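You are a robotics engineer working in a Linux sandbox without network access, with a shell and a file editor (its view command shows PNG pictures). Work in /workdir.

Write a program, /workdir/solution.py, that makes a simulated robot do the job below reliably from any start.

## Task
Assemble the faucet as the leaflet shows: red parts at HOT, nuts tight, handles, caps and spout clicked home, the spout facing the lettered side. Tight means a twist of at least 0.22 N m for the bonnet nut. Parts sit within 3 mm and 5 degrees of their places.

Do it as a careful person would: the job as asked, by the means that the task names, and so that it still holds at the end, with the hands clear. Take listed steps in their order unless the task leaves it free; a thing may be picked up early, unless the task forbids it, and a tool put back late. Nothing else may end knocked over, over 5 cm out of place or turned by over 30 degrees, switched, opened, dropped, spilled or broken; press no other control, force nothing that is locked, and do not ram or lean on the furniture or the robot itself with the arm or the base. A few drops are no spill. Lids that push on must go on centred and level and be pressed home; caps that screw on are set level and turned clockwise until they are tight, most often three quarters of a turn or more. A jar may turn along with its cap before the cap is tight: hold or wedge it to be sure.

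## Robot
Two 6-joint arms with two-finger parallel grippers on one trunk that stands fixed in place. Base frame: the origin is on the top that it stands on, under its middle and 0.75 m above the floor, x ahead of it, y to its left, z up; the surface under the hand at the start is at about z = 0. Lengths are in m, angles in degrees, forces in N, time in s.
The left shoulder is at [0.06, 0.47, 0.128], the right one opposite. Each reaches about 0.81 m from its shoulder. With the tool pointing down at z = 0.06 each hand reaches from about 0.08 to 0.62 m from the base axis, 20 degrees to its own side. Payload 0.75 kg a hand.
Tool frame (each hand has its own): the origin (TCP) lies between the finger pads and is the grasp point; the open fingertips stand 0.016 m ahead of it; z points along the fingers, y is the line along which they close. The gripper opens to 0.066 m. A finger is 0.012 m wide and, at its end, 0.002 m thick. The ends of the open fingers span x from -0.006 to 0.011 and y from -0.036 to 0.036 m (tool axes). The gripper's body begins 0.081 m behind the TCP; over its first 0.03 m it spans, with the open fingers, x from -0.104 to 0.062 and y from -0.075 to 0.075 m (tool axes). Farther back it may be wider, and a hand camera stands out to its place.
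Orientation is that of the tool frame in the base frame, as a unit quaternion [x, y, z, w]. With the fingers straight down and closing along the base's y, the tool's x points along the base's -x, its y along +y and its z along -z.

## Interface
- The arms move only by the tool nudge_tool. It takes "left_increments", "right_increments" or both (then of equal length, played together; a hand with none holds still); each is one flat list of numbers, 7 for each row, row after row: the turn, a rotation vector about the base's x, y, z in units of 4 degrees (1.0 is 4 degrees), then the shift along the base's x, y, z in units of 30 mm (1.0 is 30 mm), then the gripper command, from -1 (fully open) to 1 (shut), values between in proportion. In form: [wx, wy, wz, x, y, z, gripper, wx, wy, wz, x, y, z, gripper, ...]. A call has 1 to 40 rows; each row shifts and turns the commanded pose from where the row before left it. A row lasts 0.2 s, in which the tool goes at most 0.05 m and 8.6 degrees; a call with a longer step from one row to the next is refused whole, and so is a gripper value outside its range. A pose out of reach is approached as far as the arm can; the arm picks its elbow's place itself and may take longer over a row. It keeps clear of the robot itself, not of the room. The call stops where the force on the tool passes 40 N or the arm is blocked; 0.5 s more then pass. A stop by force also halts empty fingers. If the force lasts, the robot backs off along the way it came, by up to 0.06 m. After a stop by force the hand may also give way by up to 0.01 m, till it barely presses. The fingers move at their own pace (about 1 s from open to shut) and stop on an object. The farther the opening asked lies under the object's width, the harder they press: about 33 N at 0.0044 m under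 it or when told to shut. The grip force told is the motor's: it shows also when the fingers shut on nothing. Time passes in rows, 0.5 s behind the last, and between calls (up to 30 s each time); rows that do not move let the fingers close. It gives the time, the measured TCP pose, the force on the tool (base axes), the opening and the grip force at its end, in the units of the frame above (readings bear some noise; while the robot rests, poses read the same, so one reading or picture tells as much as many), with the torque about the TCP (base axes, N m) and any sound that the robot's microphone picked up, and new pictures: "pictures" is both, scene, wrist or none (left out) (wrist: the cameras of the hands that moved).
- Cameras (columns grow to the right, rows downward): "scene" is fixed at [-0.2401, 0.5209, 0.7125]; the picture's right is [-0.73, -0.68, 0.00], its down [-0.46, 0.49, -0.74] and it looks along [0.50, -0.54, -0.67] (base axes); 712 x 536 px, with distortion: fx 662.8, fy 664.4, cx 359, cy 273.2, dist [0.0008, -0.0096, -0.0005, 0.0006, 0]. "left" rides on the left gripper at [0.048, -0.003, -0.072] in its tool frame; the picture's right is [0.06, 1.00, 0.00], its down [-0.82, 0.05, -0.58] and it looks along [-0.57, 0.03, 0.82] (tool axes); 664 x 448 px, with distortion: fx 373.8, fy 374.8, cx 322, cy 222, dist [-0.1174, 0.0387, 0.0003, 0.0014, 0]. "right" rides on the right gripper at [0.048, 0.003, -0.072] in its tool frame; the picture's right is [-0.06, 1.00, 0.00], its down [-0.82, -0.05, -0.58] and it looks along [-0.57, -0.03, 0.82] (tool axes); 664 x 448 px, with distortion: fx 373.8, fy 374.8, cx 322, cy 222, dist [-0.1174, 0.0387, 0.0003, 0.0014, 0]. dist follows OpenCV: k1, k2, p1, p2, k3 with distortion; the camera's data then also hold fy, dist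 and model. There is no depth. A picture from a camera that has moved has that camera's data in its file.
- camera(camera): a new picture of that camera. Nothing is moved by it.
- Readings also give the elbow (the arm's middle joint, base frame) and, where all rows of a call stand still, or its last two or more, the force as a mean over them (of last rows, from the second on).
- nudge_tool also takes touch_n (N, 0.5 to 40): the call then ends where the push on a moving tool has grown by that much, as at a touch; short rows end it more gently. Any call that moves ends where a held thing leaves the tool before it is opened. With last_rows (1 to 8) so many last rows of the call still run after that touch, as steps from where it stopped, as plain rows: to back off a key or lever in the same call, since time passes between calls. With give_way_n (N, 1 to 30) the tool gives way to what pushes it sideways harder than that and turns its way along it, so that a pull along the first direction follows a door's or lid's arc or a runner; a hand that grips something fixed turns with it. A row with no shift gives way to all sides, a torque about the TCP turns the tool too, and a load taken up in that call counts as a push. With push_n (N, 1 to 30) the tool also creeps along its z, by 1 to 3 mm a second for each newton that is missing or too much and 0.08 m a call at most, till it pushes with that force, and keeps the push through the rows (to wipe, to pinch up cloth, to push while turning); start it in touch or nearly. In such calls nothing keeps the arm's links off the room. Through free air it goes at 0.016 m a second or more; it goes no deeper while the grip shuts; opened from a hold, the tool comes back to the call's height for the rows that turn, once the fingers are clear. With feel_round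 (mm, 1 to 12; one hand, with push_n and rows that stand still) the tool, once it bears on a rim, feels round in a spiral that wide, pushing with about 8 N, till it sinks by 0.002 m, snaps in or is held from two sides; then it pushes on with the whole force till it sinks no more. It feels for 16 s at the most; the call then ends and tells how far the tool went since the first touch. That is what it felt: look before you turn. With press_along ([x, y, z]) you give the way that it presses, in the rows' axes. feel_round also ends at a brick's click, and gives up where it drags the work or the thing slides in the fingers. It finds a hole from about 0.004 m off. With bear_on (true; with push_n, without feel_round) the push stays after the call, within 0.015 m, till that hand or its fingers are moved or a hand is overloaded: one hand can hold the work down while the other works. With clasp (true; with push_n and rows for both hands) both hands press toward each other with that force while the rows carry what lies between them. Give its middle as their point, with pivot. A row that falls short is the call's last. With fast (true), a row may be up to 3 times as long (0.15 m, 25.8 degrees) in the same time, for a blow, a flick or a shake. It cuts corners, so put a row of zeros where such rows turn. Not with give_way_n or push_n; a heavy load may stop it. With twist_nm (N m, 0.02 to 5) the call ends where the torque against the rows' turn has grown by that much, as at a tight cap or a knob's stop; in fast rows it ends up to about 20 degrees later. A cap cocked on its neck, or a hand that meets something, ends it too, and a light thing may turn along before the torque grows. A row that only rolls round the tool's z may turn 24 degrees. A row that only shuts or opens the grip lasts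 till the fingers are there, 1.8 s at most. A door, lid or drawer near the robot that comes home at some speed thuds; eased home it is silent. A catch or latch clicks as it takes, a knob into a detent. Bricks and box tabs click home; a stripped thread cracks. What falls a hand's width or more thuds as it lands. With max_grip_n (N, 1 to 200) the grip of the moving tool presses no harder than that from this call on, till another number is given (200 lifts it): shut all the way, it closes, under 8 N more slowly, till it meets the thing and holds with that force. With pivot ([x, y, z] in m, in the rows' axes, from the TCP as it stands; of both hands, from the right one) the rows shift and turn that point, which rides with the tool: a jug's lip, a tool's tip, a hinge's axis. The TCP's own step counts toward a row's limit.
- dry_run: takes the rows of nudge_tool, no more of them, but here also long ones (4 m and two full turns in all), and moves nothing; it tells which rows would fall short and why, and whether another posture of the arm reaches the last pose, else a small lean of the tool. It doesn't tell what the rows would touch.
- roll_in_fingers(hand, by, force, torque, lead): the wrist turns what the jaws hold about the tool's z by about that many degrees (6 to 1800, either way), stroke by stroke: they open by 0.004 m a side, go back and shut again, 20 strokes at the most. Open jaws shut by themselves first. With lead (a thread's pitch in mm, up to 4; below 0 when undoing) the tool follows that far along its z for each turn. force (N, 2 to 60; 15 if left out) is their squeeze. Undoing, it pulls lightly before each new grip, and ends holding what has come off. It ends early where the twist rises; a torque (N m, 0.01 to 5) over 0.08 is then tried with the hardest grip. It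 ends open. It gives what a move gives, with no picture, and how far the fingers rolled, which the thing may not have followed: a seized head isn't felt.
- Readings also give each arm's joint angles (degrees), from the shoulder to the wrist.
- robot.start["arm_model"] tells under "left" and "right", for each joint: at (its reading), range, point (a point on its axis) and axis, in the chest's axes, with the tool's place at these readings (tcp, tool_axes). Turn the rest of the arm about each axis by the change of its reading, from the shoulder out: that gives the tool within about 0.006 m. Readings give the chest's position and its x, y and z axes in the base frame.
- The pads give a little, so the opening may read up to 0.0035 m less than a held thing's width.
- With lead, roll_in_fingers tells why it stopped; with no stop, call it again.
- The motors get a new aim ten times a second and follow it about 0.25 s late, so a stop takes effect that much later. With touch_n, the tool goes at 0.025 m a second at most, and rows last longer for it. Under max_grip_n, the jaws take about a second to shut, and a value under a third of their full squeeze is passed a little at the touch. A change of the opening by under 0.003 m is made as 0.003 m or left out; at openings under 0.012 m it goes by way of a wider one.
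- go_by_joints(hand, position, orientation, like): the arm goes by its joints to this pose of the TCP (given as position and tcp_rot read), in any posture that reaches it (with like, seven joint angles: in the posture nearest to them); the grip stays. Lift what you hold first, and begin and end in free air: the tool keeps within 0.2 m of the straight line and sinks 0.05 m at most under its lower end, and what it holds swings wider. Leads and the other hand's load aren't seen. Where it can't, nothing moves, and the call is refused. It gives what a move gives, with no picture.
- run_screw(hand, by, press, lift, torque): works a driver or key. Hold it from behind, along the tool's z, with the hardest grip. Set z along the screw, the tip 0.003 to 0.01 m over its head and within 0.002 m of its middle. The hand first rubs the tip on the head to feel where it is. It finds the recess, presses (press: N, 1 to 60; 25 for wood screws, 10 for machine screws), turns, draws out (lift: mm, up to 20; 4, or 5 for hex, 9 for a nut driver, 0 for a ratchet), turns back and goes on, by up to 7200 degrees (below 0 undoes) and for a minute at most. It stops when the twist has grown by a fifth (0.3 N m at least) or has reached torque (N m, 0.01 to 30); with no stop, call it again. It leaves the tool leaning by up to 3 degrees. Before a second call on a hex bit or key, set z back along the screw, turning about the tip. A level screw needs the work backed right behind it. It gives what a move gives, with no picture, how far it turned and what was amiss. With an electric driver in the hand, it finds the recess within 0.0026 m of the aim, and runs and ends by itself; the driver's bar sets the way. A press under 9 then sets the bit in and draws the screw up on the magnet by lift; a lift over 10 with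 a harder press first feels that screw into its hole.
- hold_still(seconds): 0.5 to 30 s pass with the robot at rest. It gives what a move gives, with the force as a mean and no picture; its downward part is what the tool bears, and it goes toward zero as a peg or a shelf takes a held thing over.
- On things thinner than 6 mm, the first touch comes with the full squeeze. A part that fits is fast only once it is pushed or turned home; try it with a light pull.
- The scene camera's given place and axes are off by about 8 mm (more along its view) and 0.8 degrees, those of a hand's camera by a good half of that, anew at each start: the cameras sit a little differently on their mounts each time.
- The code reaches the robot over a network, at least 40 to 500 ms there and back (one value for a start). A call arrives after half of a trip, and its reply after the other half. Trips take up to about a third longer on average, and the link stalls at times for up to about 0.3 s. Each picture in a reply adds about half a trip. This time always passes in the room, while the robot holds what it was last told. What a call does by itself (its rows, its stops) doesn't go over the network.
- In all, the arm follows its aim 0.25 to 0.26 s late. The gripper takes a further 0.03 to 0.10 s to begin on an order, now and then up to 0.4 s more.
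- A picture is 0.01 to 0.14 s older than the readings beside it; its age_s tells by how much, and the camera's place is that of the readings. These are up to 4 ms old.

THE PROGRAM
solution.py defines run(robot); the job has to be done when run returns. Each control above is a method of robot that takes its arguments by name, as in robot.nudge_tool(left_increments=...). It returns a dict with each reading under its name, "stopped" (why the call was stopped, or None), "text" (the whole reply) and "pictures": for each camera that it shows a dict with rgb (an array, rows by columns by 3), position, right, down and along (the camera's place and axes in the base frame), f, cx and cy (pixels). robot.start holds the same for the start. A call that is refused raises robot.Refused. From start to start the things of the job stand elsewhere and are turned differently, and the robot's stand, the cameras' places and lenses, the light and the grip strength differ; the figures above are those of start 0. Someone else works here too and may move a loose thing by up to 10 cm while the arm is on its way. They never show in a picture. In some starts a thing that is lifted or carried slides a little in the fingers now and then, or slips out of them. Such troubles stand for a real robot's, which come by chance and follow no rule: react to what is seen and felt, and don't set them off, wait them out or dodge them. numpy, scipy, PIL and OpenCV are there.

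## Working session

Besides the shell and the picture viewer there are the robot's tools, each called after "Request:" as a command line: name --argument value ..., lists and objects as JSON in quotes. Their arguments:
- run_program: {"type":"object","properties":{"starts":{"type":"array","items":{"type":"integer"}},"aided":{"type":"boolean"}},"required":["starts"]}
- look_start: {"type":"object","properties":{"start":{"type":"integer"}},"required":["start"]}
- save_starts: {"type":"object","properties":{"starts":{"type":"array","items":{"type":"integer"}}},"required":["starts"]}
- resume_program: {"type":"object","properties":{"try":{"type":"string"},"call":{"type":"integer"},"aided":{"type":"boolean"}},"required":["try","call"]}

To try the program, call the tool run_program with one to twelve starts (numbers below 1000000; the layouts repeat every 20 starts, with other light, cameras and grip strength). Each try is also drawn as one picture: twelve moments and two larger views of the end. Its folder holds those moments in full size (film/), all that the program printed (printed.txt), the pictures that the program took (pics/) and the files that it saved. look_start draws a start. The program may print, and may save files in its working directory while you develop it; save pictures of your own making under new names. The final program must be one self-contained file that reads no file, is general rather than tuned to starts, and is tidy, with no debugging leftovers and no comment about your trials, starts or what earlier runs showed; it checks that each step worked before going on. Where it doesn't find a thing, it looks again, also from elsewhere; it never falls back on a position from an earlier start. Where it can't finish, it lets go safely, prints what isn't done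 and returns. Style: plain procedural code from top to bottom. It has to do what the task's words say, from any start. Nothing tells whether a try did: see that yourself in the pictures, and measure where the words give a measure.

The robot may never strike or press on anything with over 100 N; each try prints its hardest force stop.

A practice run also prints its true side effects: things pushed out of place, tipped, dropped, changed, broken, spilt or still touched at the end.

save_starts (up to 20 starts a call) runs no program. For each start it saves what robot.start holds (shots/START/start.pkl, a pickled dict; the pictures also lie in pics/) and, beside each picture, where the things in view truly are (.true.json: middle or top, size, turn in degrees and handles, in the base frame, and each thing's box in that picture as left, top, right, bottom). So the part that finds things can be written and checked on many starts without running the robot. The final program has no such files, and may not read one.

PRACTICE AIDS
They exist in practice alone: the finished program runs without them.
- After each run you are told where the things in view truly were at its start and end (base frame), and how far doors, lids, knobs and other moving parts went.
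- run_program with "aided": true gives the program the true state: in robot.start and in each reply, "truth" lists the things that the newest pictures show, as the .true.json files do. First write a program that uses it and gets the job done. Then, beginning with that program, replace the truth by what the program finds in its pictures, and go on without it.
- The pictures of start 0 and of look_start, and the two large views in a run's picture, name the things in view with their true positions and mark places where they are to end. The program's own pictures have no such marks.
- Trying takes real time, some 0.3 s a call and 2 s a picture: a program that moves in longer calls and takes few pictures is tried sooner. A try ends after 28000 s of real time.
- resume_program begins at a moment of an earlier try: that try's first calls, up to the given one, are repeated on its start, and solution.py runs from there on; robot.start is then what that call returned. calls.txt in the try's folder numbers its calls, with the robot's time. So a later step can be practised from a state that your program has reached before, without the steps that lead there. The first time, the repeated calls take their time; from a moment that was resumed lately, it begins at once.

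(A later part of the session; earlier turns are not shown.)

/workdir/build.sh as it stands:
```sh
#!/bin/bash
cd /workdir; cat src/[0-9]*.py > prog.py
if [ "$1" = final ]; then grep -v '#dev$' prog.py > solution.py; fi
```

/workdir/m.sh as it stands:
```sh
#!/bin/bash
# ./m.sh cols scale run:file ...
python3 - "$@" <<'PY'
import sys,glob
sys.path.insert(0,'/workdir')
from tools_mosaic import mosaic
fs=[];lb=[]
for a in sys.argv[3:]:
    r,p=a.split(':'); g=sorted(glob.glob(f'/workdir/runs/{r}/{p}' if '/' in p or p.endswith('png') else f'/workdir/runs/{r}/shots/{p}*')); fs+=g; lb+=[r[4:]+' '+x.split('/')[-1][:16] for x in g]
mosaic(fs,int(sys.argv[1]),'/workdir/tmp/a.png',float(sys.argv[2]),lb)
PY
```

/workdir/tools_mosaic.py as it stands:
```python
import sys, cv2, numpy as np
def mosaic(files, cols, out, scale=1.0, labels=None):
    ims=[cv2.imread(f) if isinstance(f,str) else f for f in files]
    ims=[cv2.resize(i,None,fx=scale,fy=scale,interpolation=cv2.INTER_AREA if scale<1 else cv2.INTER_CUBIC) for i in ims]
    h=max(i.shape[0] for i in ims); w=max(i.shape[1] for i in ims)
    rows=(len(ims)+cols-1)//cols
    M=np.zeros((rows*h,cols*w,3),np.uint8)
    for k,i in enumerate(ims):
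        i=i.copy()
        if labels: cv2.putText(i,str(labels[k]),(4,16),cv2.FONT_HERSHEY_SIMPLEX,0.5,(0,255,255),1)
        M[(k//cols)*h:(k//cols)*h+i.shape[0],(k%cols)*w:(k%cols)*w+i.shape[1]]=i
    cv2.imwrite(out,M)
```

Request:
run_program --starts '[341,342,343,345,347,349,350,353,357,340]' --aided true

```text
start 341: the program ran to its end; ended at 381 s after 177 calls; force stops 0; side effects: none; picture: runs/046_start341/film.png
truly, at the start (base frame, m): faucet body middle [0.31, -0.07, 0.04], turned -90.0 degrees; hot valve middle [0.453, 0.306, 0.035], turned 9.0 degrees; bell cover middle [0.47, 0.237, 0.026], turned -138.0 degrees; cold valve middle [0.422, 0.052, 0.01], turned 2.0 degrees; bell cover middle [0.269, 0.139, 0.026], turned -176.0 degrees; spout sleeve middle [0.224, -0.45, 0.02], turned -1.0 degrees; bonnet nut middle [0.365, 0.204, 0.016], turned -24.0 degrees; cross handle middle [0.361, -0.294, 0.021], turned -97.0 degrees; hot index cap middle [0.231, -0.378, 0.015], turned -86.0 degrees; bonnet nut middle [0.321, 0.289, 0.016], turned -7.0 degrees; cross handle middle [0.327, -0.44, 0.021], turned 83.0 degrees; cold index cap middle [0.277, -0.278, 0.015], turned -97.0 degrees; gooseneck spout middle [0.444, -0.35, 0.104], turned -7.0 degrees; faucet valve board middle [0.345, 0.224, 0.004], turned -90.0 degrees; faucet leaflet middle [0.621, -0.035, 0.133], turned -91.0 degrees; faucet trim board middle [0.352, -0.363, 0.015], turned -97.0 degrees
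truly, at the end (base frame, m): faucet body middle [0.31, -0.07, 0.04], turned -90.0 degrees; hot valve middle [0.205, 0.072, 0.027], turned -65.0 degrees; bell cover middle [0.47, 0.237, 0.026], turned -138.0 degrees; cold valve middle [0.422, 0.052, 0.01], turned 2.0 degrees; bell cover middle [0.269, 0.139, 0.026], turned -176.0 degrees; spout sleeve middle [0.224, -0.45, 0.02], turned -1.0 degrees; bonnet nut middle [0.365, 0.204, 0.016], turned -24.0 degrees; cross handle middle [0.361, -0.294, 0.021], turned -97.0 degrees; bonnet nut middle [0.321, 0.289, 0.016], turned -7.0 degrees; cross handle middle [0.327, -0.44, 0.021], turned 83.0 degrees; gooseneck spout middle [0.444, -0.35, 0.104], turned -7.0 degrees; faucet trim board middle [0.352, -0.363, 0.015], turned -97.0 degrees; faucet valve board middle [0.345, 0.224, 0.004], turned -90.0 degrees; checked towel middle [0.641, 0.404, 0.019], its own corners [[0.602, 0.506, 0.001], [0.548, 0.411, 0.001], [0.719, 0.351, 0.01], [0.722, 0.385, 0.001]], 22% lying open

start 342: the program ran to its end; ended at 202 s after 77 calls; force stops 0; side effects: none; picture: runs/046_start342/film.png
truly, at the start (base frame, m): faucet body middle [0.31, -0.07, 0.04], turned -90.0 degrees; hot valve middle [0.426, 0.242, 0.035], turned -157.0 degrees; bell cover middle [0.221, 0.191, 0.026], turned -163.0 degrees; cold valve middle [0.362, 0.224, 0.035], turned 146.0 degrees; bell cover middle [0.256, 0.281, 0.026], turned 6.0 degrees; spout sleeve middle [0.221, -0.33, 0.017], turned 49.0 degrees; bonnet nut middle [0.355, 0.128, 0.016], turned -19.0 degrees; cross handle middle [0.351, -0.303, 0.021], turned 174.0 degrees; hot index cap middle [0.277, -0.334, 0.015], turned -92.0 degrees; bonnet nut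 middle [0.329, 0.297, 0.016], turned 18.0 degrees; cross handle middle [0.362, -0.439, 0.021], turned -45.0 degrees; cold index cap middle [0.237, -0.252, 0.015], turned 41.0 degrees; gooseneck spout middle [0.452, -0.332, 0.104], turned -2.0 degrees; faucet valve board middle [0.345, 0.228, 0.004], turned -83.0 degrees; faucet leaflet middle [0.617, -0.045, 0.133], turned -91.0 degrees; faucet trim board middle [0.361, -0.352, 0.015], turned -92.0 degrees
truly, at the end (base frame, m): faucet body middle [0.31, -0.07, 0.04], turned -90.0 degrees; hot valve middle [0.426, 0.242, 0.035], turned -157.0 degrees; bell cover middle [0.221, 0.191, 0.026], turned -163.0 degrees; cold valve middle [0.362, 0.224, 0.035], turned 146.0 degrees; bell cover middle [0.256, 0.281, 0.026], turned 6.0 degrees; spout sleeve middle [0.221, -0.33, 0.017], turned 49.0 degrees; bonnet nut middle [0.355, 0.128, 0.016], turned -19.0 degrees; cross handle middle [0.176, -0.007, 0.013], turned -92.0 degrees; hot index cap middle [0.277, -0.334, 0.015], turned -92.0 degrees; bonnet nut middle [0.329, 0.297, 0.016], turned 18.0 degrees; cross handle middle [0.362, -0.439, 0.021], turned -45.0 degrees; cold index cap middle [0.237, -0.252, 0.015], turned 41.0 degrees; gooseneck spout middle [0.452, -0.332, 0.104], turned -2.0 degrees; faucet trim board middle [0.361, -0.352, 0.015], turned -92.0 degrees; faucet valve board middle [0.345, 0.228, 0.004], turned -83.0 degrees; checked towel middle [0.641, 0.404, 0.019], its own corners [[0.602, 0.506, 0.001], [0.549, 0.411, 0.001], [0.719, 0.351, 0.01], [0.722, 0.385, 0.001]], 22% lying open

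start 343: the program ran to its end; ended at 294 s after 129 calls; force stops 0; side effects: none; picture: runs/046_start343/film.png
truly, at the start (base frame, m): faucet body middle [0.31, -0.07, 0.04], turned -90.0 degrees; hot valve middle [0.502, 0.258, 0.01], turned -85.0 degrees; bell cover middle [0.284, 0.311, 0.026], turned 87.0 degrees; cold valve middle [0.282, 0.113, 0.035], turned 105.0 degrees; bell cover middle [0.433, 0.12, 0.026], turned -78.0 degrees; spout sleeve middle [0.3, -0.475, 0.02], turned -70.0 degrees; bonnet nut middle [0.346, 0.121, 0.016], turned 141.0 degrees; cross handle middle [0.335, -0.302, 0.021], turned 116.0 degrees; hot index cap middle [0.198, -0.341, 0.007], turned -135.0 degrees; bonnet nut middle [0.332, 0.235, 0.016], turned -85.0 degrees; cross handle middle [0.354, -0.407, 0.021], turned 2.0 degrees; cold index cap middle [0.196, -0.246, 0.007], turned -136.0 degrees; gooseneck spout middle [0.448, -0.333, 0.104], turned 0.0 degrees; faucet valve board middle [0.332, 0.23, 0.004], turned -85.0 degrees; faucet trim board middle [0.358, -0.357, 0.015], turned -90.0 degrees; faucet leaflet middle [0.625, -0.048, 0.133], turned -92.0 degrees
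truly, at the end (base frame, m): faucet body middle [0.31, -0.07, 0.04], turned -90.0 degrees; hot valve middle [0.502, 0.258, 0.01], turned -85.0 degrees; bell cover middle [0.284, 0.311, 0.026], turned 87.0 degrees; cold valve middle [0.282, 0.113, 0.035], turned 105.0 degrees; bell cover middle [0.433, 0.12, 0.026], turned -78.0 degrees; spout sleeve middle [0.3, -0.475, 0.02], turned -70.0 degrees; bonnet nut middle [0.346, 0.121, 0.016], turned 141.0 degrees; cross handle middle [0.335, -0.302, 0.021], turned 116.0 degrees; hot index cap middle [0.201, 0.047, 0.007], turned -135.0 degrees; bonnet nut middle [0.332, 0.235, 0.016], turned -85.0 degrees; cross handle middle [0.354, -0.407, 0.021], turned 2.0 degrees; cold index cap middle [0.196, -0.246, 0.007], turned -136.0 degrees; gooseneck spout middle [0.448, -0.333, 0.104], turned 0.0 degrees; faucet trim board middle [0.358, -0.357, 0.015], turned -90.0 degrees; faucet valve board middle [0.332, 0.23, 0.004], turned -85.0 degrees

start 345: the program ran to its end; ended at 386 s after 149 calls; force stops 0; side effects: none; picture: runs/046_start345/film.png
truly, at the start (base frame, m): faucet body middle [0.275, -0.112, 0.04], turned -96.0 degrees; hot valve middle [0.243, 0.173, 0.035], turned -20.0 degrees; bell cover middle [0.416, 0.291, 0.023], turned -177.0 degrees; cold valve middle [0.371, 0.074, 0.035], turned 42.0 degrees; bell cover middle [0.412, 0.156, 0.026], turned -178.0 degrees; spout sleeve middle [0.225, -0.532, 0.02], turned 3.0 degrees; bonnet nut middle [0.317, 0.199, 0.016], turned -42.0 degrees; cross handle middle [0.28, -0.355, 0.021], turned 162.0 degrees; bonnet nut middle [0.23, 0.256, 0.016], turned 49.0 degrees; cross handle middle [0.296, -0.439, 0.021], turned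 -91.0 degrees; gooseneck spout middle [0.386, -0.391, 0.104], turned -1.0 degrees; faucet valve board middle [0.285, 0.188, 0.004], turned -96.0 degrees; faucet leaflet middle [0.559, 0.004, 0.133], turned -87.0 degrees; faucet trim board middle [0.296, -0.414, 0.015], turned -91.0 degrees; checked towel middle [0.591, 0.354, 0.019], its own corners [[0.552, 0.456, 0.001], [0.499, 0.361, 0.001], [0.669, 0.3, 0.009], [0.67, 0.336, 0.001]], 22% lying open
truly, at the end (base frame, m): faucet body middle [0.275, -0.112, 0.04], turned -96.0 degrees; hot valve middle [0.243, 0.173, 0.035], turned -20.0 degrees; bell cover middle [0.416, 0.291, 0.023], turned -177.0 degrees; cold valve middle [0.371, 0.074, 0.035], turned 42.0 degrees; bell cover middle [0.412, 0.156, 0.026], turned -178.0 degrees; spout sleeve middle [0.389, -0.499, 0.02], turned -56.0 degrees; bonnet nut middle [0.317, 0.199, 0.016], turned -42.0 degrees; cross handle middle [0.28, -0.355, 0.021], turned 162.0 degrees; hot index cap middle [0.199, -0.411, 0.015], turned -5.0 degrees; bonnet nut middle [0.23, 0.256, 0.016], turned 49.0 degrees; cross handle middle [0.296, -0.439, 0.021], turned -91.0 degrees; cold index cap middle [0.199, -0.359, 0.015], turned -128.0 degrees; gooseneck spout middle [0.386, -0.391, 0.104], turned -1.0 degrees; faucet trim board middle [0.296, -0.414, 0.015], turned -91.0 degrees; faucet valve board middle [0.285, 0.188, 0.004], turned -96.0 degrees; checked towel middle [0.591, 0.354, 0.019], its own corners [[0.552, 0.456, 0.001], [0.499, 0.361, 0.001], [0.669, 0.3, 0.009], [0.67, 0.336, 0.001]], 22% lying open

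start 347: the program ran to its end; ended at 491 s after 187 calls; force stops 0; side effects: none; picture: runs/046_start347/film.png
truly, at the start (base frame, m): faucet body middle [0.31, 0.03, 0.04], turned -90.0 degrees; hot valve middle [0.254, 0.346, 0.035], turned 33.0 degrees; bell cover middle [0.432, 0.217, 0.026], turned -159.0 degrees; cold valve middle [0.406, 0.287, 0.035], turned -41.0 degrees; bell cover middle [0.339, 0.432, 0.026], turned -82.0 degrees; spout sleeve middle [0.205, -0.375, 0.018], turned 77.0 degrees; bonnet nut middle [0.352, 0.292, 0.016], turned 126.0 degrees; cross handle middle [0.33, -0.19, 0.021], turned 77.0 degrees; hot index cap middle [0.269, -0.232, 0.015], turned 101.0 degrees; bonnet nut middle [0.354, 0.359, 0.016], turned -113.0 degrees; cross handle middle [0.338, -0.292, 0.021], turned -90.0 degrees; cold index cap middle [0.209, -0.161, 0.015], turned 90.0 degrees; gooseneck spout middle [0.427, -0.242, 0.104], turned 0.0 degrees; faucet valve board middle [0.334, 0.341, 0.004], turned -104.0 degrees; faucet leaflet middle [0.616, 0.129, 0.133], turned -92.0 degrees; faucet trim board middle [0.338, -0.267, 0.015], turned -90.0 degrees
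truly, at the end (base frame, m): faucet body middle [0.31, 0.03, 0.04], turned -90.0 degrees; hot valve middle [0.254, 0.346, 0.035], turned 33.0 degrees; bell cover middle [0.432, 0.217, 0.026], turned -159.0 degrees; cold valve middle [0.406, 0.287, 0.035], turned -41.0 degrees; bell cover middle [0.339, 0.432, 0.026], turned -82.0 degrees; spout sleeve middle [0.205, -0.376, 0.018], turned 77.0 degrees; bonnet nut middle [0.352, 0.292, 0.016], turned 126.0 degrees; cross handle middle [0.205, 0.124, 0.013], turned 1.0 degrees; hot index cap middle [0.269, -0.232, 0.015], turned 101.0 degrees; bonnet nut middle [0.354, 0.359, 0.016], turned -113.0 degrees; cross handle middle [0.338, -0.292, 0.021], turned -90.0 degrees; cold index cap middle [0.209, -0.161, 0.015], turned 90.0 degrees; gooseneck spout middle [0.427, -0.242, 0.104], turned 0.0 degrees; faucet valve board middle [0.334, 0.341, 0.004], turned -104.0 degrees; faucet trim board middle [0.338, -0.267, 0.015], turned -90.0 degrees; faucet leaflet middle [0.617, 0.129, 0.133], turned -92.0 degrees

start 349: the program ran to its end; ended at 1179 s after 409 calls; force stops 0; side effects: none; picture: runs/046_start349/film.png
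truly, at the start (base frame, m): faucet body middle [0.31, -0.07, 0.04], turned -90.0 degrees; hot valve middle [0.37, 0.246, 0.035], turned -177.0 degrees; bell cover middle [0.455, 0.123, 0.026], turned 77.0 degrees; cold valve middle [0.392, 0.178, 0.035], turned 152.0 degrees; bell cover middle [0.206, 0.276, 0.024], turned 98.0 degrees; bonnet nut middle [0.304, 0.179, 0.016], turned 173.0 degrees; cross handle middle [0.297, -0.275, 0.021], turned -42.0 degrees; hot index cap middle [0.259, -0.343, 0.015], turned -94.0 degrees; bonnet nut middle [0.358, 0.335, 0.016], turned -144.0 degrees; cross handle middle [0.354, -0.443, 0.021], turned 155.0 degrees; cold index cap middle [0.19, -0.251, 0.007], turned -168.0 degrees; gooseneck spout middle [0.434, -0.347, 0.104], turned -4.0 degrees; faucet valve board middle [0.345, 0.22, 0.004], turned -90.0 degrees; faucet leaflet middle [0.612, -0.103, 0.133], turned -87.0 degrees; faucet trim board middle [0.343, -0.365, 0.015], turned -94.0 degrees
truly, at the end (base frame, m): faucet body middle [0.31, -0.07, 0.04], turned -90.0 degrees; hot valve middle [0.37, 0.246, 0.035], turned -177.0 degrees; bell cover middle [0.455, 0.123, 0.026], turned 77.0 degrees; cold valve middle [0.392, 0.178, 0.035], turned 152.0 degrees; bell cover middle [0.206, 0.276, 0.024], turned 98.0 degrees; spout sleeve middle [0.272, -0.459, 0.02], turned -45.0 degrees; bonnet nut middle [0.304, 0.179, 0.016], turned 173.0 degrees; cross handle middle [0.297, -0.275, 0.021], turned -42.0 degrees; hot index cap middle [0.259, -0.343, 0.015], turned -94.0 degrees; bonnet nut middle [0.358, 0.335, 0.016], turned -144.0 degrees; cross handle middle [0.154, -0.023, 0.013], turned -91.0 degrees; cold index cap middle [0.19, -0.251, 0.007], turned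 -168.0 degrees; gooseneck spout middle [0.434, -0.347, 0.104], turned -4.0 degrees; faucet trim board middle [0.343, -0.365, 0.015], turned -94.0 degrees; faucet valve board middle [0.345, 0.22, 0.004], turned -90.0 degrees; checked towel middle [0.641, 0.404, 0.019], its own corners [[0.602, 0.506, 0.001], [0.549, 0.411, 0.001], [0.719, 0.351, 0.01], [0.722, 0.385, 0.001]], 22% lying open

start 350: the program ran to its end; ended at 232 s after 86 calls; force stops 0; side effects: none; picture: runs/046_start350/film.png
truly, at the start (base frame, m): faucet body middle [0.31, -0.07, 0.04], turned -90.0 degrees; hot valve middle [0.389, 0.213, 0.035], turned -128.0 degrees; bell cover middle [0.29, 0.121, 0.026], turned -79.0 degrees; cold valve middle [0.52, 0.193, 0.01], turned 94.0 degrees; bell cover middle [0.394, 0.301, 0.026], turned 49.0 degrees; spout sleeve middle [0.244, -0.452, 0.02], turned -140.0 degrees; bonnet nut middle [0.355, 0.109, 0.016], turned 76.0 degrees; cross handle middle [0.373, -0.283, 0.021], turned -5.0 degrees; hot index cap middle [0.269, -0.379, 0.015], turned -88.0 degrees; bonnet nut middle [0.29, 0.212, 0.016], turned 105.0 degrees; cross handle middle [0.348, -0.472, 0.021], turned 7.0 degrees; gooseneck spout middle [0.439, -0.328, 0.104], turned 2.0 degrees; faucet valve board middle [0.342, 0.208, 0.004], turned -89.0 degrees; faucet leaflet middle [0.602, -0.161, 0.133], turned -89.0 degrees; faucet trim board middle [0.35, -0.356, 0.015], turned -88.0 degrees
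truly, at the end (base frame, m): faucet body middle [0.31, -0.07, 0.04], turned -90.0 degrees; hot valve middle [0.389, 0.213, 0.035], turned -128.0 degrees; bell cover middle [0.29, 0.121, 0.026], turned -79.0 degrees; cold valve middle [0.52, 0.193, 0.01], turned 94.0 degrees; bell cover middle [0.394, 0.301, 0.026], turned 49.0 degrees; spout sleeve middle [0.244, -0.452, 0.02], turned -140.0 degrees; bonnet nut middle [0.355, 0.109, 0.016], turned 76.0 degrees; cross handle middle [0.178, -0.003, 0.013], turned 89.0 degrees; hot index cap middle [0.269, -0.379, 0.015], turned -88.0 degrees; bonnet nut middle [0.29, 0.212, 0.016], turned 105.0 degrees; cross handle middle [0.348, -0.472, 0.021], turned 7.0 degrees; cold index cap middle [0.222, -0.281, 0.015], turned 28.0 degrees; gooseneck spout middle [0.439, -0.328, 0.104], turned 2.0 degrees; faucet trim board middle [0.35, -0.356, 0.015], turned -88.0 degrees; faucet valve board middle [0.342, 0.208, 0.004], turned -89.0 degrees; faucet leaflet middle [0.602, -0.161, 0.133], turned -89.0 degrees

start 353: the program ran to its end; ended at 634 s after 238 calls; force stops 0; side effects: none; picture: runs/046_start353/film.png
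truly, at the start (base frame, m): faucet body middle [0.31, -0.07, 0.04], turned -90.0 degrees; hot valve middle [0.28, 0.273, 0.035], turned 178.0 degrees; bell cover middle [0.224, 0.258, 0.026], turned 78.0 degrees; cold valve middle [0.417, 0.319, 0.035], turned 87.0 degrees; bell cover middle [0.324, 0.327, 0.026], turned -116.0 degrees; spout sleeve middle [0.213, -0.325, 0.017], turned -180.0 degrees; bonnet nut middle [0.312, 0.149, 0.016], turned 12.0 degrees; cross handle middle [0.374, -0.347, 0.021], turned -105.0 degrees; hot index cap middle [0.261, -0.418, 0.015], turned 85.0 degrees; bonnet nut middle [0.385, 0.233, 0.016], turned 98.0 degrees; cross handle middle [0.367, -0.469, 0.021], turned -180.0 degrees; cold index cap middle [0.296, -0.268, 0.015], turned -85.0 degrees; gooseneck spout middle [0.444, -0.333, 0.104], turned -1.0 degrees; faucet valve board middle [0.347, 0.243, 0.004], turned -92.0 degrees; faucet leaflet middle [0.608, 0.027, 0.133], turned -92.0 degrees; faucet trim board middle [0.354, -0.356, 0.015], turned -91.0 degrees
truly, at the end (base frame, m): faucet body middle [0.31, -0.07, 0.04], turned -90.0 degrees; hot valve middle [0.28, 0.273, 0.035], turned 178.0 degrees; bell cover middle [0.224, 0.258, 0.026], turned 78.0 degrees; cold valve middle [0.417, 0.319, 0.035], turned 87.0 degrees; bell cover middle [0.324, 0.327, 0.026], turned -116.0 degrees; spout sleeve middle [0.213, -0.325, 0.017], turned -180.0 degrees; bonnet nut middle [0.312, 0.149, 0.016], turned 12.0 degrees; cross handle middle [0.18, 0.038, 0.013], turned 179.0 degrees; hot index cap middle [0.261, -0.418, 0.015], turned 85.0 degrees; bonnet nut middle [0.385, 0.233, 0.016], turned 98.0 degrees; cross handle middle [0.367, -0.469, 0.021], turned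 -180.0 degrees; cold index cap middle [0.296, -0.268, 0.015], turned -85.0 degrees; gooseneck spout middle [0.444, -0.333, 0.104], turned -1.0 degrees; faucet trim board middle [0.354, -0.356, 0.015], turned -91.0 degrees; faucet valve board middle [0.347, 0.243, 0.004], turned -92.0 degrees; checked towel middle [0.641, 0.404, 0.019], its own corners [[0.602, 0.506, 0.001], [0.549, 0.411, 0.001], [0.719, 0.351, 0.01], [0.722, 0.385, 0.001]], 22% lying open

start 357: the program ran to its end; ended at 351 s after 152 calls; force stops 0; side effects: none; picture: runs/046_start357/film.png
truly, at the start (base frame, m): faucet body middle [0.31, -0.07, 0.04], turned -90.0 degrees; hot valve middle [0.528, 0.167, 0.01], turned -95.0 degrees; bell cover middle [0.265, 0.139, 0.026], turned -28.0 degrees; cold valve middle [0.299, 0.258, 0.035], turned 146.0 degrees; bell cover middle [0.439, 0.301, 0.026], turned -131.0 degrees; spout sleeve middle [0.223, -0.48, 0.02], turned 90.0 degrees; bonnet nut middle [0.422, 0.205, 0.016], turned -135.0 degrees; cross handle middle [0.324, -0.296, 0.021], turned -91.0 degrees; hot index cap middle [0.217, -0.311, 0.015], turned -47.0 degrees; bonnet nut middle [0.345, 0.321, 0.016], turned -93.0 degrees; cross handle middle [0.343, -0.445, 0.021], turned -95.0 degrees; cold index cap middle [0.224, -0.267, 0.015], turned 126.0 degrees; gooseneck spout middle [0.412, -0.344, 0.104], turned -1.0 degrees; faucet valve board middle [0.349, 0.234, 0.004], turned -93.0 degrees; faucet leaflet middle [0.614, -0.119, 0.133], turned -87.0 degrees; faucet trim board middle [0.322, -0.366, 0.015], turned -91.0 degrees
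truly, at the end (base frame, m): faucet body middle [0.31, -0.07, 0.04], turned -90.0 degrees; hot valve middle [0.528, 0.167, 0.01], turned -95.0 degrees; bell cover middle [0.266, 0.139, 0.026], turned -28.0 degrees; cold valve middle [0.299, 0.258, 0.035], turned 146.0 degrees; bell cover middle [0.439, 0.301, 0.026], turned -131.0 degrees; spout sleeve middle [0.223, -0.48, 0.02], turned 90.0 degrees; bonnet nut middle [0.368, 0.24, 0.016], turned -56.0 degrees; cross handle middle [0.324, -0.296, 0.021], turned -91.0 degrees; hot index cap middle [0.217, -0.311, 0.015], turned -47.0 degrees; bonnet nut middle [0.346, 0.321, 0.016], turned -93.0 degrees; cross handle middle [0.343, -0.445, 0.021], turned -95.0 degrees; cold index cap middle [0.224, -0.267, 0.015], turned 126.0 degrees; gooseneck spout middle [0.412, -0.344, 0.104], turned -1.0 degrees; faucet trim board middle [0.322, -0.366, 0.015], turned -91.0 degrees; faucet valve board middle [0.349, 0.234, 0.004], turned -93.0 degrees; faucet leaflet middle [0.615, -0.12, 0.133], turned -87.0 degrees

start 340: the program ran to its end; ended at 394 s after 164 calls; force stops 0; side effects: none; picture: runs/046_start340/film.png
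truly, at the start (base frame, m): faucet body middle [0.26, -0.02, 0.04], turned -90.0 degrees; hot valve middle [0.354, 0.219, 0.035], turned -68.0 degrees; bell cover middle [0.415, 0.171, 0.026], turned -165.0 degrees; cold valve middle [0.185, 0.178, 0.035], turned 103.0 degrees; bell cover middle [0.158, 0.317, 0.024], turned -9.0 degrees; spout sleeve middle [0.206, -0.391, 0.02], turned -83.0 degrees; bonnet nut middle [0.279, 0.159, 0.016], turned 32.0 degrees; cross handle middle [0.268, -0.214, 0.021], turned 102.0 degrees; hot index cap middle [0.174, -0.305, 0.015], turned -168.0 degrees; bonnet nut middle [0.285, 0.235, 0.016], turned -23.0 degrees; cross handle middle [0.319, -0.381, 0.021], turned -112.0 degrees; cold index cap middle [0.15, -0.238, 0.007], turned 45.0 degrees; gooseneck spout middle [0.388, -0.277, 0.104], turned 1.0 degrees; faucet valve board middle [0.295, 0.27, 0.004], turned -90.0 degrees; faucet leaflet middle [0.565, -0.023, 0.133], turned -90.0 degrees; faucet trim board middle [0.298, -0.304, 0.015], turned -89.0 degrees
truly, at the end (base frame, m): faucet body middle [0.26, -0.02, 0.04], turned -90.0 degrees; hot valve middle [0.354, 0.219, 0.035], turned -68.0 degrees; bell cover middle [0.415, 0.171, 0.026], turned -165.0 degrees; cold valve middle [0.185, 0.178, 0.035], turned 103.0 degrees; bell cover middle [0.372, 0.34, 0.026], turned -53.0 degrees; spout sleeve middle [0.206, -0.391, 0.02], turned -83.0 degrees; bonnet nut middle [0.279, 0.159, 0.016], turned 32.0 degrees; cross handle middle [0.268, -0.214, 0.021], turned 102.0 degrees; hot index cap middle [0.174, -0.305, 0.015], turned -168.0 degrees; bonnet nut middle [0.285, 0.235, 0.016], turned -23.0 degrees; cross handle middle [0.319, -0.381, 0.021], turned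 -112.0 degrees; cold index cap middle [0.15, -0.238, 0.007], turned 45.0 degrees; gooseneck spout middle [0.388, -0.277, 0.104], turned 1.0 degrees; faucet trim board middle [0.298, -0.304, 0.015], turned -89.0 degrees; faucet valve board middle [0.295, 0.27, 0.004], turned -90.0 degrees; checked towel middle [0.591, 0.454, 0.019], its own corners [[0.552, 0.556, 0.001], [0.498, 0.461, 0.001], [0.669, 0.401, 0.01], [0.672, 0.435, 0.001]], 22% lying open
```

```bash
cd /workdir; ./build.sh final; for d in runs/046_*; do echo "== $d"; grep -E "SCENARIO|TOPPLE|SHOVE|\] R |FETCHED|RAKE|TROUBLE|on boss|Trace|Error|after search" $d/dev.txt | cut -c1-170; done
```

```text
== runs/046_start340
[55 t111] after search missing []
[55 t111] SCENARIO bell ('L0',)
[57 t144] TOPPLE bell left 4.1 0 [424.  80.   0.]
[83 t196] SHOVE 1.5 20
[83 t196] RAKE bell left [393.  80.   6.] 21 [ 0.02  0.   -0.  ]
[92 t216] R L0 None
[103 t242] TROUBLE the bell is not where it was refit < approach < fetch < bring < attempt
[143 t344] after search missing []
[157 t375] FETCHED TRUTH d[-0.8  0.8 -1.7] tilt 0 vs 1
[163 t392] R None
== runs/046_start341
[55 t115] after search missing []
[55 t115] SCENARIO valve ('L90',)
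[57 t143] TOPPLE valve left 10.2 90 [521. 129.  10.]
[80 t191] SHOVE 3.7 19
[80 t191] RAKE red valve left [488. 131.   6.] 30 [ 0.02 -0.   -0.  ]
[88 t212] R L90 None
[101 t240] on boss red valve 0.21 [-0.88  4.48  2.7   0.    0.    0.09] TRUTH d[207.2  92.6 -76.6] tilt 101
[133 t299] after search missing []
[170 t364] FETCHED TRUTH d[ 0.9 -1.2 -3.2] tilt 0 vs 1
[176 t377] R None
== runs/046_start342
[55 t127] after search missing []
[55 t127] SCENARIO handle ('100', 'L153')
[57 t155] TROUBLE no topple carry < topple < attempt
[57 t155] R 100 no topple
[57 t155] TROUBLE no topple carry < to_leaflet < attempt
[57 t155] R L153 no topple
[70 t179] FETCHED TRUTH d[ 0.9 -0.6  1.3] tilt 0 vs 1
[76 t196] R None
== runs/046_start343
[55 t114] after search missing []
[55 t114] SCENARIO cap ('L0',)
[57 t142] TROUBLE no topple carry < to_leaflet < attempt
[57 t142] R L0 no topple
[122 t278] FETCHED TRUTH d[ 0.   0.2 -0.1] tilt 0 vs 1
[128 t290] R None
== runs/046_start345
[55 t128] after search missing []
[55 t128] SCENARIO sleeve ('L0',)
[57 t155] TOPPLE sleeve right 2.8 0 [ 434. -163.    0.]
[81 t208] SHOVE 1.0 22
[81 t208] RAKE sleeve right [ 405. -170.    6.] 15 [0.03 0.   0.  ]
[90 t227] R L0 None
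[129 t324] after search missing []
[141 t361] FETCHED TRUTH d[ 0.2  0.3 -1. ] tilt 1 vs 1
[148 t382] R None
== runs/046_start347
[55 t125] after search missing []
[55 t125] SCENARIO handle ('L0',)
[57 t154] TOPPLE handle right 9.8 0 [473. -32.   0.]
[66 t170] TROUBLE the handle slipped out of the fingers check_grip < send < play < glide < take < carry
[74 t186] TOPPLE handle right 9.8 0 [443. -30.   0.]
[96 t237] SHOVE 10.8 52
[96 t237] RAKE handle right [409. -29.   6.] 15 [ 0.07 -0.   -0.  ]
[104 t267] R L0 None
[117 t304] on boss handle 0.29 [-10.29  11.32   5.17  -0.    -0.    20.09] TRUTH d[ 188.5 -162.6 -101.2] tilt 0
[148 t395] after search missing []
[180 t473] FETCHED TRUTH d[1.4 0.8 0.6] tilt 5 vs 0
[186 t487] R None
== runs/046_start349
[55 t134] after search missing []
[55 t134] SCENARIO handle ('L0',)
[57 t161] TOPPLE handle right 7.4 0 [ 444. -209.    0.]
[81 t226] SHOVE 3.1 52
[81 t226] RAKE handle right [ 410. -212.    6.] 15 [0.07 0.   0.  ]
[89 t256] R L0 None
[102 t295] on boss handle 0.26 [-0.24  7.89  1.68 -6.79  2.67 43.75] TRUTH d[ 182.9 -250.4  -97.5] tilt 0
[133 t391] after search missing []
[147 t428] TROUBLE the fingers missed the handle close_on < take < fetch < bring < attempt
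[194 t556] TROUBLE the fingers do not get round the handle close_on < take < fetch < bring < attempt
[209 t590] TROUBLE the fingers missed the handle close_on < take < fetch < bring < attempt
[235 t666] TROUBLE the fingers missed the handle close_on < take < fetch < bring < attempt
[378 t1099] after search missing [('handle', None)]
[402 t1158] FETCHED TRUTH d[ 0.1 -0.8 -1.7] tilt 1 vs 1
[408 t1172] R None
== runs/046_start350
[55 t126] after search missing []
[55 t126] SCENARIO handle ('100', 'L153')
[57 t153] TROUBLE no topple carry < topple < attempt
[57 t153] R 100 no topple
[57 t153] TROUBLE no topple carry < to_leaflet < attempt
[57 t153] R L153 no topple
[61 t168] TROUBLE the handle is not where it was refit < approach < fetch < bring < attempt
[79 t210] FETCHED TRUTH d[-0.4 -0.3  0.5] tilt 0 vs 0
[85 t226] R None
== runs/046_start353
[55 t124] after search missing []
[55 t124] SCENARIO handle ('100', 'L153')
[57 t152] TOPPLE handle right 10.5 100 [ 370. -347.   32.]
[61 t162] TROUBLE the handle is not where it was refit < approach < carry < topple < attempt
[69 t178] TOPPLE handle right 10.3 100 [ 370. -347.   32.]
[86 t223] R 100 None
[94 t240] TOPPLE handle right 4.7 153 [ 461. -129.   25.]
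[116 t298] SHOVE 3.1 20
[116 t298] RAKE handle right [ 433. -124.    6.] 15 [ 0.04 -0.   -0.  ]
[124 t321] R L153 None
[137 t358] on boss handle 0.23 [-6.05  4.38 -1.96  0.    0.   60.99] TRUTH d[ 187.9 -162.7  -91. ] tilt 144
[168 t448] after search missing []
[231 t616] FETCHED TRUTH d[0.4 0.9 0.3] tilt 0 vs 2
[237 t628] R None
== runs/046_start357
[55 t114] after search missing []
[55 t114] SCENARIO nut ('L0',)
[57 t142] TOPPLE nut left 8.0 0 [475.  34.   0.]
[80 t182] SHOVE 6.1 20
[80 t182] RAKE nut left [450.  31.   6.] 21 [ 0.02  0.   -0.  ]
[89 t202] R L0 None
[102 t230] on boss nut 0.34 [-5.62  3.34 -0.98 -6.67 20.58  0.84] TRUTH d[185.3  -7.3 -63.5] tilt 0
[134 t302] after search missing []
[145 t333] FETCHED TRUTH d[ 0.  -1.1  0.6] tilt 0 vs 1
[151 t348] R None
```

```bash
cd /workdir; sed -n '/R L0/,$p' runs/046_start349/dev.txt | cut -c1-260 | head -70; ls runs/046_start349/shots | sed -n '8,60p' | tr '\n' ' '
```

```text
[89 t256] R L0 None
[90 t256] changes []
[96 t272] examine [308.  33.   0.] [('handle', np.float64(0.39), np.float64(0.31), array([269.,  39.,  58.]), 0, 'TRUTH d[  26.5 -313.4  -37.2] tilt 0'), ('handle', np.float64(0.32), np.float64(0.32), array([316., -43.,  86.]), 87, 'TRUTH d[ -20.2 -231.3  -65.
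[102 t295] body 0.93 313 marks 227 227 [ 0.17 -0.43  0.03 -0.02 -0.   -0.09]
[102 t295] on boss handle 0.26 [-0.24  7.89  1.68 -6.79  2.67 43.75] TRUTH d[ 182.9 -250.4  -97.5] tilt 0
[133 t391] examine [ 490. -209.   13.] [('handle', np.float64(1.15), np.float64(0.71), array([ 491., -208.,   12.]), 0, 'TRUTH d[-0.6  0.1  1.3] tilt 0')]
[133 t391] after search missing []
[133 t391] PLAN handle hot right 14.3 tilt 10 at [ 491. -208.   -1.] to [192. -60.   0.]
[137 t406] refit handle 0.58 0.57 [-1.09  0.94 -5.19 -0.   -0.   -1.41] tilt 0 TRUTH d[ 0.5 -0.9  6.5] tilt 0
[145 t420] at grasp [-2.08 -1.44 -2.14 -0.29  0.47 -0.08] F[ 2.4  1.2 -0.5] M[-0.04 -0.07  0.02] w40.0 g0.0
[146 t426] shut [-2.74 -2.34 -2.47 -0.39  0.51 -0.03] F[1.4 1.3 0.2] M[-0.02  0.04  0.01] w25.9 g26.7
[147 t428] TROUBLE the fingers missed the handle close_on < take < fetch < bring < attempt
[151 t440] changes [[492.0, -204.0, 18.0], [520.0, -224.0, 18.0]]
[157 t453] examine [ 492. -204.   18.] [('handle', np.float64(0.82), np.float64(0.75), array([ 489., -210.,   11.]), 0, 'TRUTH d[-0.9 -0.4  2.1] tilt 0')]
[157 t453] PLAN handle hot right 19.0 tilt 10 at [ 489. -210.   -2.] to [192. -60.   0.]
[162 t483] refit handle 0.66 0.58 [-0.8  -0.09 -3.83  0.    0.    0.86] tilt 0 TRUTH d[-0.1 -0.3  5.9] tilt 0
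[168 t494] at grasp [ 0.61  0.01  0.27  0.09 -0.04 -0.29] F[-2.8 -1.   1. ] M[-0.07  0.09  0.01] w40.0 g0.1
[169 t497] shut [ 4.68  1.63  4.21  0.49 -0.74 -0.41] F[-1.8 -1.   4.3] M[-0.03 -0.03 -0.04] w19.4 g27.0
[171 t500] held 0.64 LOOSE [ 3.74 -0.09  0.53  0.08  1.6   1.8 ] [-10, 10, 10, 8, 11] F[ 0.4 -0.3 -2.6] M[-0.02 -0.06  0.01] w19.4 g26.6 TRUTH d[-0.1 -0.3  7.4] tilt 7 vs 1
[174 t513] held 0.57 firm [-0.27  0.04  0.36 -0.28 -1.79  1.94] [38, 23, 20, 25, 23] F[-0.3 -0.3  0.5] M[-0.09  0.03  0.  ] w19.4 g26.8 TRUTH d[-0.6  0.5  4.3] tilt 9 vs 2
[177 t518]    >> nudge_tool stopped in row 8 (right hand): the force on the tool changed by as much as was asked; the  None
[177 t518] down [-0.21 -1.16 -2.58 -0.11  0.11 -0.08] F[-0.8 -1.3  0.2] M[ 0.11 -0.03 -0.07] w19.4 g27.3
[180 t523] PLAN handle hot left 2.9 tilt 20 at [192. -60.   0.] to None
[185 t541] refit handle 0.6 0.63 [-0.28 -2.19 -0.39  0.17 -1.58  1.97] tilt 2 TRUTH d[ 0.6 -0.5  0.4] tilt 0
[194 t556] at grasp [ 0.08 -1.31  5.69 -0.47 -0.33 -0.08] F[ 0.  -0.1 -1.5] M[-0.06 -0.03  0.02] w40.0 g0.1
[194 t556] TROUBLE the fingers do not get round the handle close_on < take < fetch < bring < attempt
[196 t559] PLAN handle hot left 7.0 tilt 20 at [192. -62.  -0.] to None
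[200 t569] refit handle 0.57 0.6 [-0.2  -0.28  0.11 -0.19  1.57 -0.19] tilt 0 TRUTH d[ 0.5 -0.3  0.3] tilt 0
[207 t582] at grasp [ 0.59 -0.17 -0.21  0.04 -0.17 -0.05] F[-0.3 -1.2  0.7] M[ 0.06  0.02 -0.01] w40.0 g0.1
[208 t588] shut [ 0.6   0.28 -2.92  0.41 -0.07 -0.05] F[-0.4  2.4  4.3] M[0.01 0.01 0.02] w25.9 g27.3
[209 t590] TROUBLE the fingers missed the handle close_on < take < fetch < bring < attempt
[213 t598] changes [[496.0, -208.0, 18.0], [204.0, -64.0, 18.0]]
[219 t612] examine [ 496. -208.   18.] [('handle', np.float64(0.19), np.float64(0.21), array([ 519., -186.,   31.]), 80, 'TRUTH d[-223.3  -88.3   -9.6] tilt 0')]
[225 t628] examine [204. -64.  18.] [('handle', np.float64(0.68), np.float64(0.64), array([192., -63.,  15.]), 0, 'TRUTH d[ 0.2 -0.  -2.2] tilt 0'), ('handle', np.float64(0.36), np.float64(0.28), array([ 489., -175.,   21.]), 146, 'TRUTH d[-193.9  -99.6    0.5
[225 t628] PLAN handle hot left 7.4 tilt 20 at [192. -63.   2.] to None
[230 t649] refit handle 0.55 0.48 [ 0.27  0.2  -6.54  0.   -0.   88.1 ] tilt 0 TRUTH d[-0.1 -0.2  4.3] tilt 0
[233 t657] at grasp [-0.15 -0.91 -0.51 -0.1  -0.06 -0.19] F[-1.5  2.   1.3] M[-0.07  0.01  0.03] w40.8 g0.1
[234 t664] shut [-0.72 -1.09 -0.79 -0.15  0.17 -0.01] F[0.5 1.1 3.5] M[ 0.15  0.   -0.04] w29.2 g27.0
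[235 t666] TROUBLE the fingers missed the handle close_on < take < fetch < bring < attempt
[239 t674] changes [[496.0, -208.0, 18.0], [204.0, -68.0, 18.0]]
[245 t687] examine [ 496. -208.   18.] [('handle', np.float64(0.21), np.float64(0.2), array([ 521., -200.,   13.]), 180, 'TRUTH d[-226.   -75.     8.5] tilt 0')]
[251 t704] examine [204. -68.  18.] [('handle', np.float64(0.49), np.float64(0.65), array([191., -65.,  15.]), 0, 'TRUTH d[ 1.1 -0.5 -2.2] tilt 0'), ('handle', np.float64(0.34), np.float64(0.25), array([ 487., -177.,   21.]), 40, 'TRUTH d[-192.   -97.7    0.1]
[257 t722] examine [192. -63.   0.] [('handle', np.float64(0.47), np.float64(0.6), array([191., -66.,  16.]), 0, 'TRUTH d[ 1.3  0.1 -3. ] tilt 0'), ('handle', np.float64(0.42), np.float64(0.44), array([288.,  26.,  67.]), 89, 'TRUTH d[-96.5 -91.4 -54.2] tilt 0
[289 t828] examine [191. -66.  14.] [('handle', np.float64(0.49), np.float64(0.62), array([191., -65.,  14.]), 0, 'TRUTH d[ 1.  -0.7 -1.3] tilt 0')]
[295 t849] examine [ 204. -443.   30.] [('handle', np.float64(0.37), np.float64(0.28), array([ 208., -460.,   34.]), 96, 'TRUTH d[ 87.6 185.3 -12.7] tilt 0')]
[302 t868] examine [347. 349.  32.] [('handle', np.float64(0.3), np.float64(0.25), array([328., 339.,  30.]), 88, 'TRUTH d[-136.2 -404.3  -16.8] tilt 0')]
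[309 t886] examine [ 269. -185.   57.] [('handle', np.float64(0.42), np.float64(0.36), array([ 268., -173.,   69.]), 91, 'TRUTH d[  27.3 -101.8  -47.4] tilt 0')]
[315 t904] examine [310. -91.  90.] [('handle', np.float64(0.32), np.float64(0.26), array([326., -73.,  82.]), 45, 'TRUTH d[-134.1    7.2  -68.6] tilt 0')]
[351 t1019] examine [ 273. -438.   23.] [('handle', np.float64(0.29), np.float64(0.21), array([ 271., -444.,   26.]), 90, 'TRUTH d[ 23.9 169.   -4.8] tilt 0')]
[357 t1037] examine [191. -66.  12.] [('handle', np.float64(0.46), np.float64(0.59), array([191., -65.,  15.]), 0, 'TRUTH d[ 1.2 -0.3 -1.8] tilt 0')]
[364 t1061] examine [209. 245.  34.] [('handle', np.float64(0.26), np.float64(0.23), array([218., 247.,  12.]), 173, 'TRUTH d[ -26.3 -312.9    1.2] tilt 0')]
[371 t1078] examine [ 444. -360.   27.] [('handle', np.float64(0.17), np.float64(0.14), array([ 469., -354.,   25.]), 96, 'TRUTH d[-173.6   79.3   -4. ] tilt 0')]
[378 t1099] examine [226. 313.  14.] [('handle', np.float64(0.34), np.float64(0.27), array([212., 320.,  20.]), 85, 'TRUTH d[ -20.1 -386.2   -7.4] tilt 0')]
[378 t1099] after search missing [('handle', None)]
[380 t1104] changes [[496.0, -208.0, 18.0], [204.0, -68.0, 18.0]]
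[386 t1117] examine [ 496. -208.   18.] [('handle', np.float64(0.21), np.float64(0.21), array([ 521., -197.,   13.]), 180, 'TRUTH d[-225.9  -77.3    8.2] tilt 0')]
[392 t1133] examine [204. -68.  18.] [('handle', np.float64(0.99), np.float64(0.65), array([191., -65.,  14.]), 0, 'TRUTH d[ 1.2 -0.6 -1.3] tilt 0'), ('handle', np.float64(0.39), np.float64(0.45), array([ 485., -203.,   33.]), 81, 'TRUTH d[-190.2  -72.1  -11.9
[392 t1133] PLAN handle hot right 7.7 tilt 20 at [191. -65.   1.] to None
[396 t1145] refit handle 0.59 0.59 [-0.12  0.84  0.22 -0.    0.    0.9 ] tilt 0 TRUTH d[ 1.3 -1.4 -1.5] tilt 0
[399 t1154] at grasp [ 0.75  0.08  0.75  0.33  0.16 -0.29] F[-0.3 -3.   0.8] M[-0.02  0.01  0.01] w40.0 g0.1
[400 t1156] shut [ 1.46  1.01  0.53  0.37 -0.07 -0.33] F[ 0.  -1.5 -0.1] M[-0.04  0.04 -0.01] w19.7 g26.7
[402 t1158] held 0.52 firm [-0.56  0.02 -0.14 -0.27 -0.33  0.65] [31, 20, 21, 22, 17] F[ 0.1  0.1 -2.8] M[ 0.07 -0.05 -0.01] w19.7 g27.4 TRUTH d[ 0.1 -0.8 -1.7] tilt 1 vs 1
[402 t1158] FETCHED TRUTH d[ 0.1 -0.8 -1.7] tilt 1 vs 1
[405 t1168]    >> nudge_tool stopped in row 12 (right hand): the force on the tool changed by as much as was asked; the None
[405 t1168] down [ 0.94  1.39  2.26 -0.01  0.   -0.17] F[0.4 2.2 2.1] M[ 0.11  0.   -0.03] w19.7 g26.9
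[408 t1172] R None
[409 t1179] END
0096_007_examine.jpg 0096_008_examine.jpg 0096_009_examine.jpg 0102_010_boss.jpg 0102_011_boss.jpg 0102_012_boss.jpg 0133_013_examine.jpg 0133_014_examine.jpg 0133_015_examine.jpg 0137_016_refit.jpg 0137_017_refit.jpg 0151_018_change.jpg 0157_019_examine.jpg 0157_020_examine.jpg 0157_021_examine.jpg 0162_022_refit.jpg 0162_023_refit.jpg 0171_024_held.jpg 0174_025_held.jpg 0185_026_refit.jpg 0185_027_refit.jpg 0200_028_refit.jpg 0200_029_refit.jpg 0213_030_change.jpg 0219_031_examine.jpg 0219_032_examine.jpg 0219_033_examine.jpg 0225_034_examine.jpg 0225_035_examine.jpg 0225_036_examine.jpg 0230_037_refit.jpg 0230_038_refit.jpg 0239_039_change.jpg 0245_040_examine.jpg 0245_041_examine.jpg 0245_042_examine.jpg 0251_043_examine.jpg 0251_044_examine.jpg 0251_045_examine.jpg 0257_046_examine.jpg 0257_047_examine.jpg 0257_048_examine.jpg 0289_049_examine.jpg 0289_050_examine.jpg 0289_051_examine.jpg 0295_052_examine.jpg 0295_053_examine.jpg 0295_054_examine.jpg 0302_055_examine.jpg 0302_056_examine.jpg 0302_057_examine.jpg 0309_058_examine.jpg 0309_059_examine.jpg 
```

```bash
cd /workdir; cat runs/04[34]_*/dev.txt | grep TROUBLE | sed -E 's/^\[[^]]*\] //' | cut -c1-110 | sort | uniq -c | sort -rn | head -30; ./m.sh 4 0.5 046_start349:0137 046_start349:0200 046_start349:0230 046_start349:0396
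```

```text
      3 TROUBLE the nut slipped out of the fingers check_grip < send < play < glide < take < fetch
      3 TROUBLE the nut cannot be brought to hand fetch < mount < attempt
      2 TROUBLE the nut slipped out of the fingers check_grip < send < play < travel < hover < seat
      2 TROUBLE the nut is not where it was refit < approach < fetch < mount < attempt
      1 TROUBLE the spout is not where it was refit < approach < fetch < mount < attempt
      1 TROUBLE the spout does not go onto its place seat < put_away < attempt
      1 TROUBLE the sleeve slipped out of the fingers check_grip < send < stay < look < take < fetch
      1 TROUBLE the sleeve slipped out of the fingers check_grip < send < play < travel < hover < seat
      1 TROUBLE the sleeve is not where it was refit < approach < fetch < mount < attempt
      1 TROUBLE the sleeve does not go onto its place seat < mount < attempt
      1 TROUBLE the right arm was stopped play < glide < close_on < take < fetch < mount
      1 TROUBLE the right arm cannot place the spout as it holds it best_turn < hover < seat < mount < attempt
      1 TROUBLE the nut slipped out of the fingers check_grip < send < stay < look < take < fetch
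      1 TROUBLE the nut slipped out of the fingers check_grip < send < play < travel < put_down < fetch
      1 TROUBLE the left arm cannot place the spout as it holds it best_turn < hover < seat < mount < attempt
      1 TROUBLE the handle is not where it was refit < approach < fetch < mount < attempt
      1 TROUBLE the fingers do not get round the spout close_on < swivel < mount < attempt
      1 TROUBLE the fingers do not get round the sleeve close_on < take < fetch < mount < attempt
      1 TROUBLE the fingers do not get round the nut close_on < take < fetch < mount < attempt
      1 TROUBLE the blue valve slipped out of the fingers check_grip < send < play < travel < put_down < fetch
      1 TROUBLE the blue cap does not sit right in the fingers see_held < put_down < fetch < mount < attempt
      1 TROUBLE the bell slipped out of the fingers check_grip < send < stay < look < take < fetch
      1 TROUBLE the bell slipped out of the fingers check_grip < send < play < travel < hover < seat
      1 TROUBLE the bell slipped out of the fingers check_grip < send < play < glide < take < fetch
      1 TROUBLE the bell is not where it was refit < approach < fetch < mount < attempt
      1 TROUBLE no hand gets over the handle come_over < press < mount < attempt
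      1 TROUBLE no hand can take the blue valve as it lies next_move < fetch < mount < attempt
```

View /workdir/tmp/a.png

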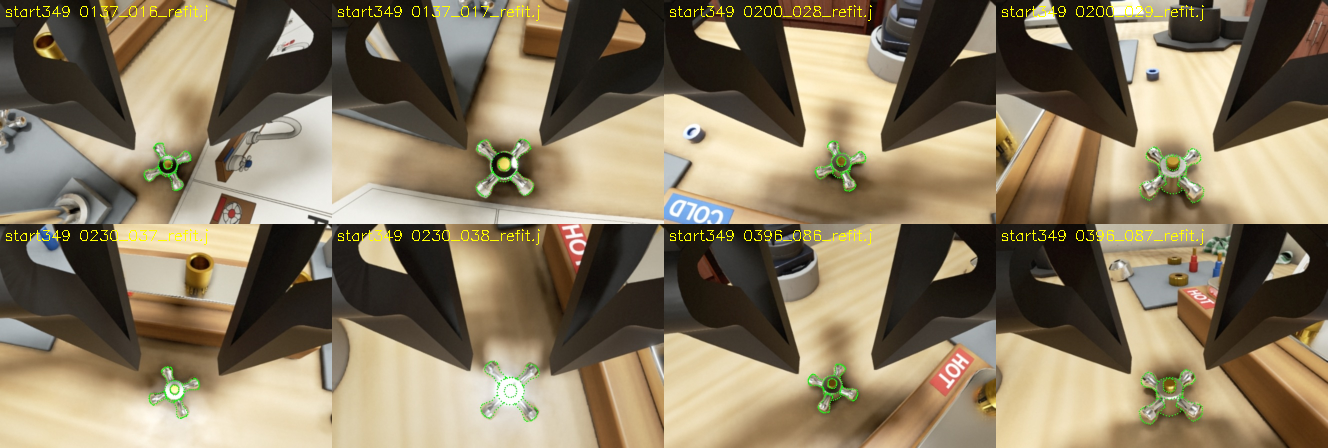

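```bash
cd /workdir; ./build.sh final; python3 -c "import ast;ast.parse(open('solution.py').read())"; grep -c '#dev' solution.py; awk '{ if (length>m) m=length } END {print m, NR}' solution.py; cp solution.py bak/final4.py; mkdir -p bak/c18; cp -r src/* bak/c18/; md5sum solution.py
```

```text
0
132 2434
8d0cbe4e5ec2bc89d9e2f4cabc4ad951  solution.py
```

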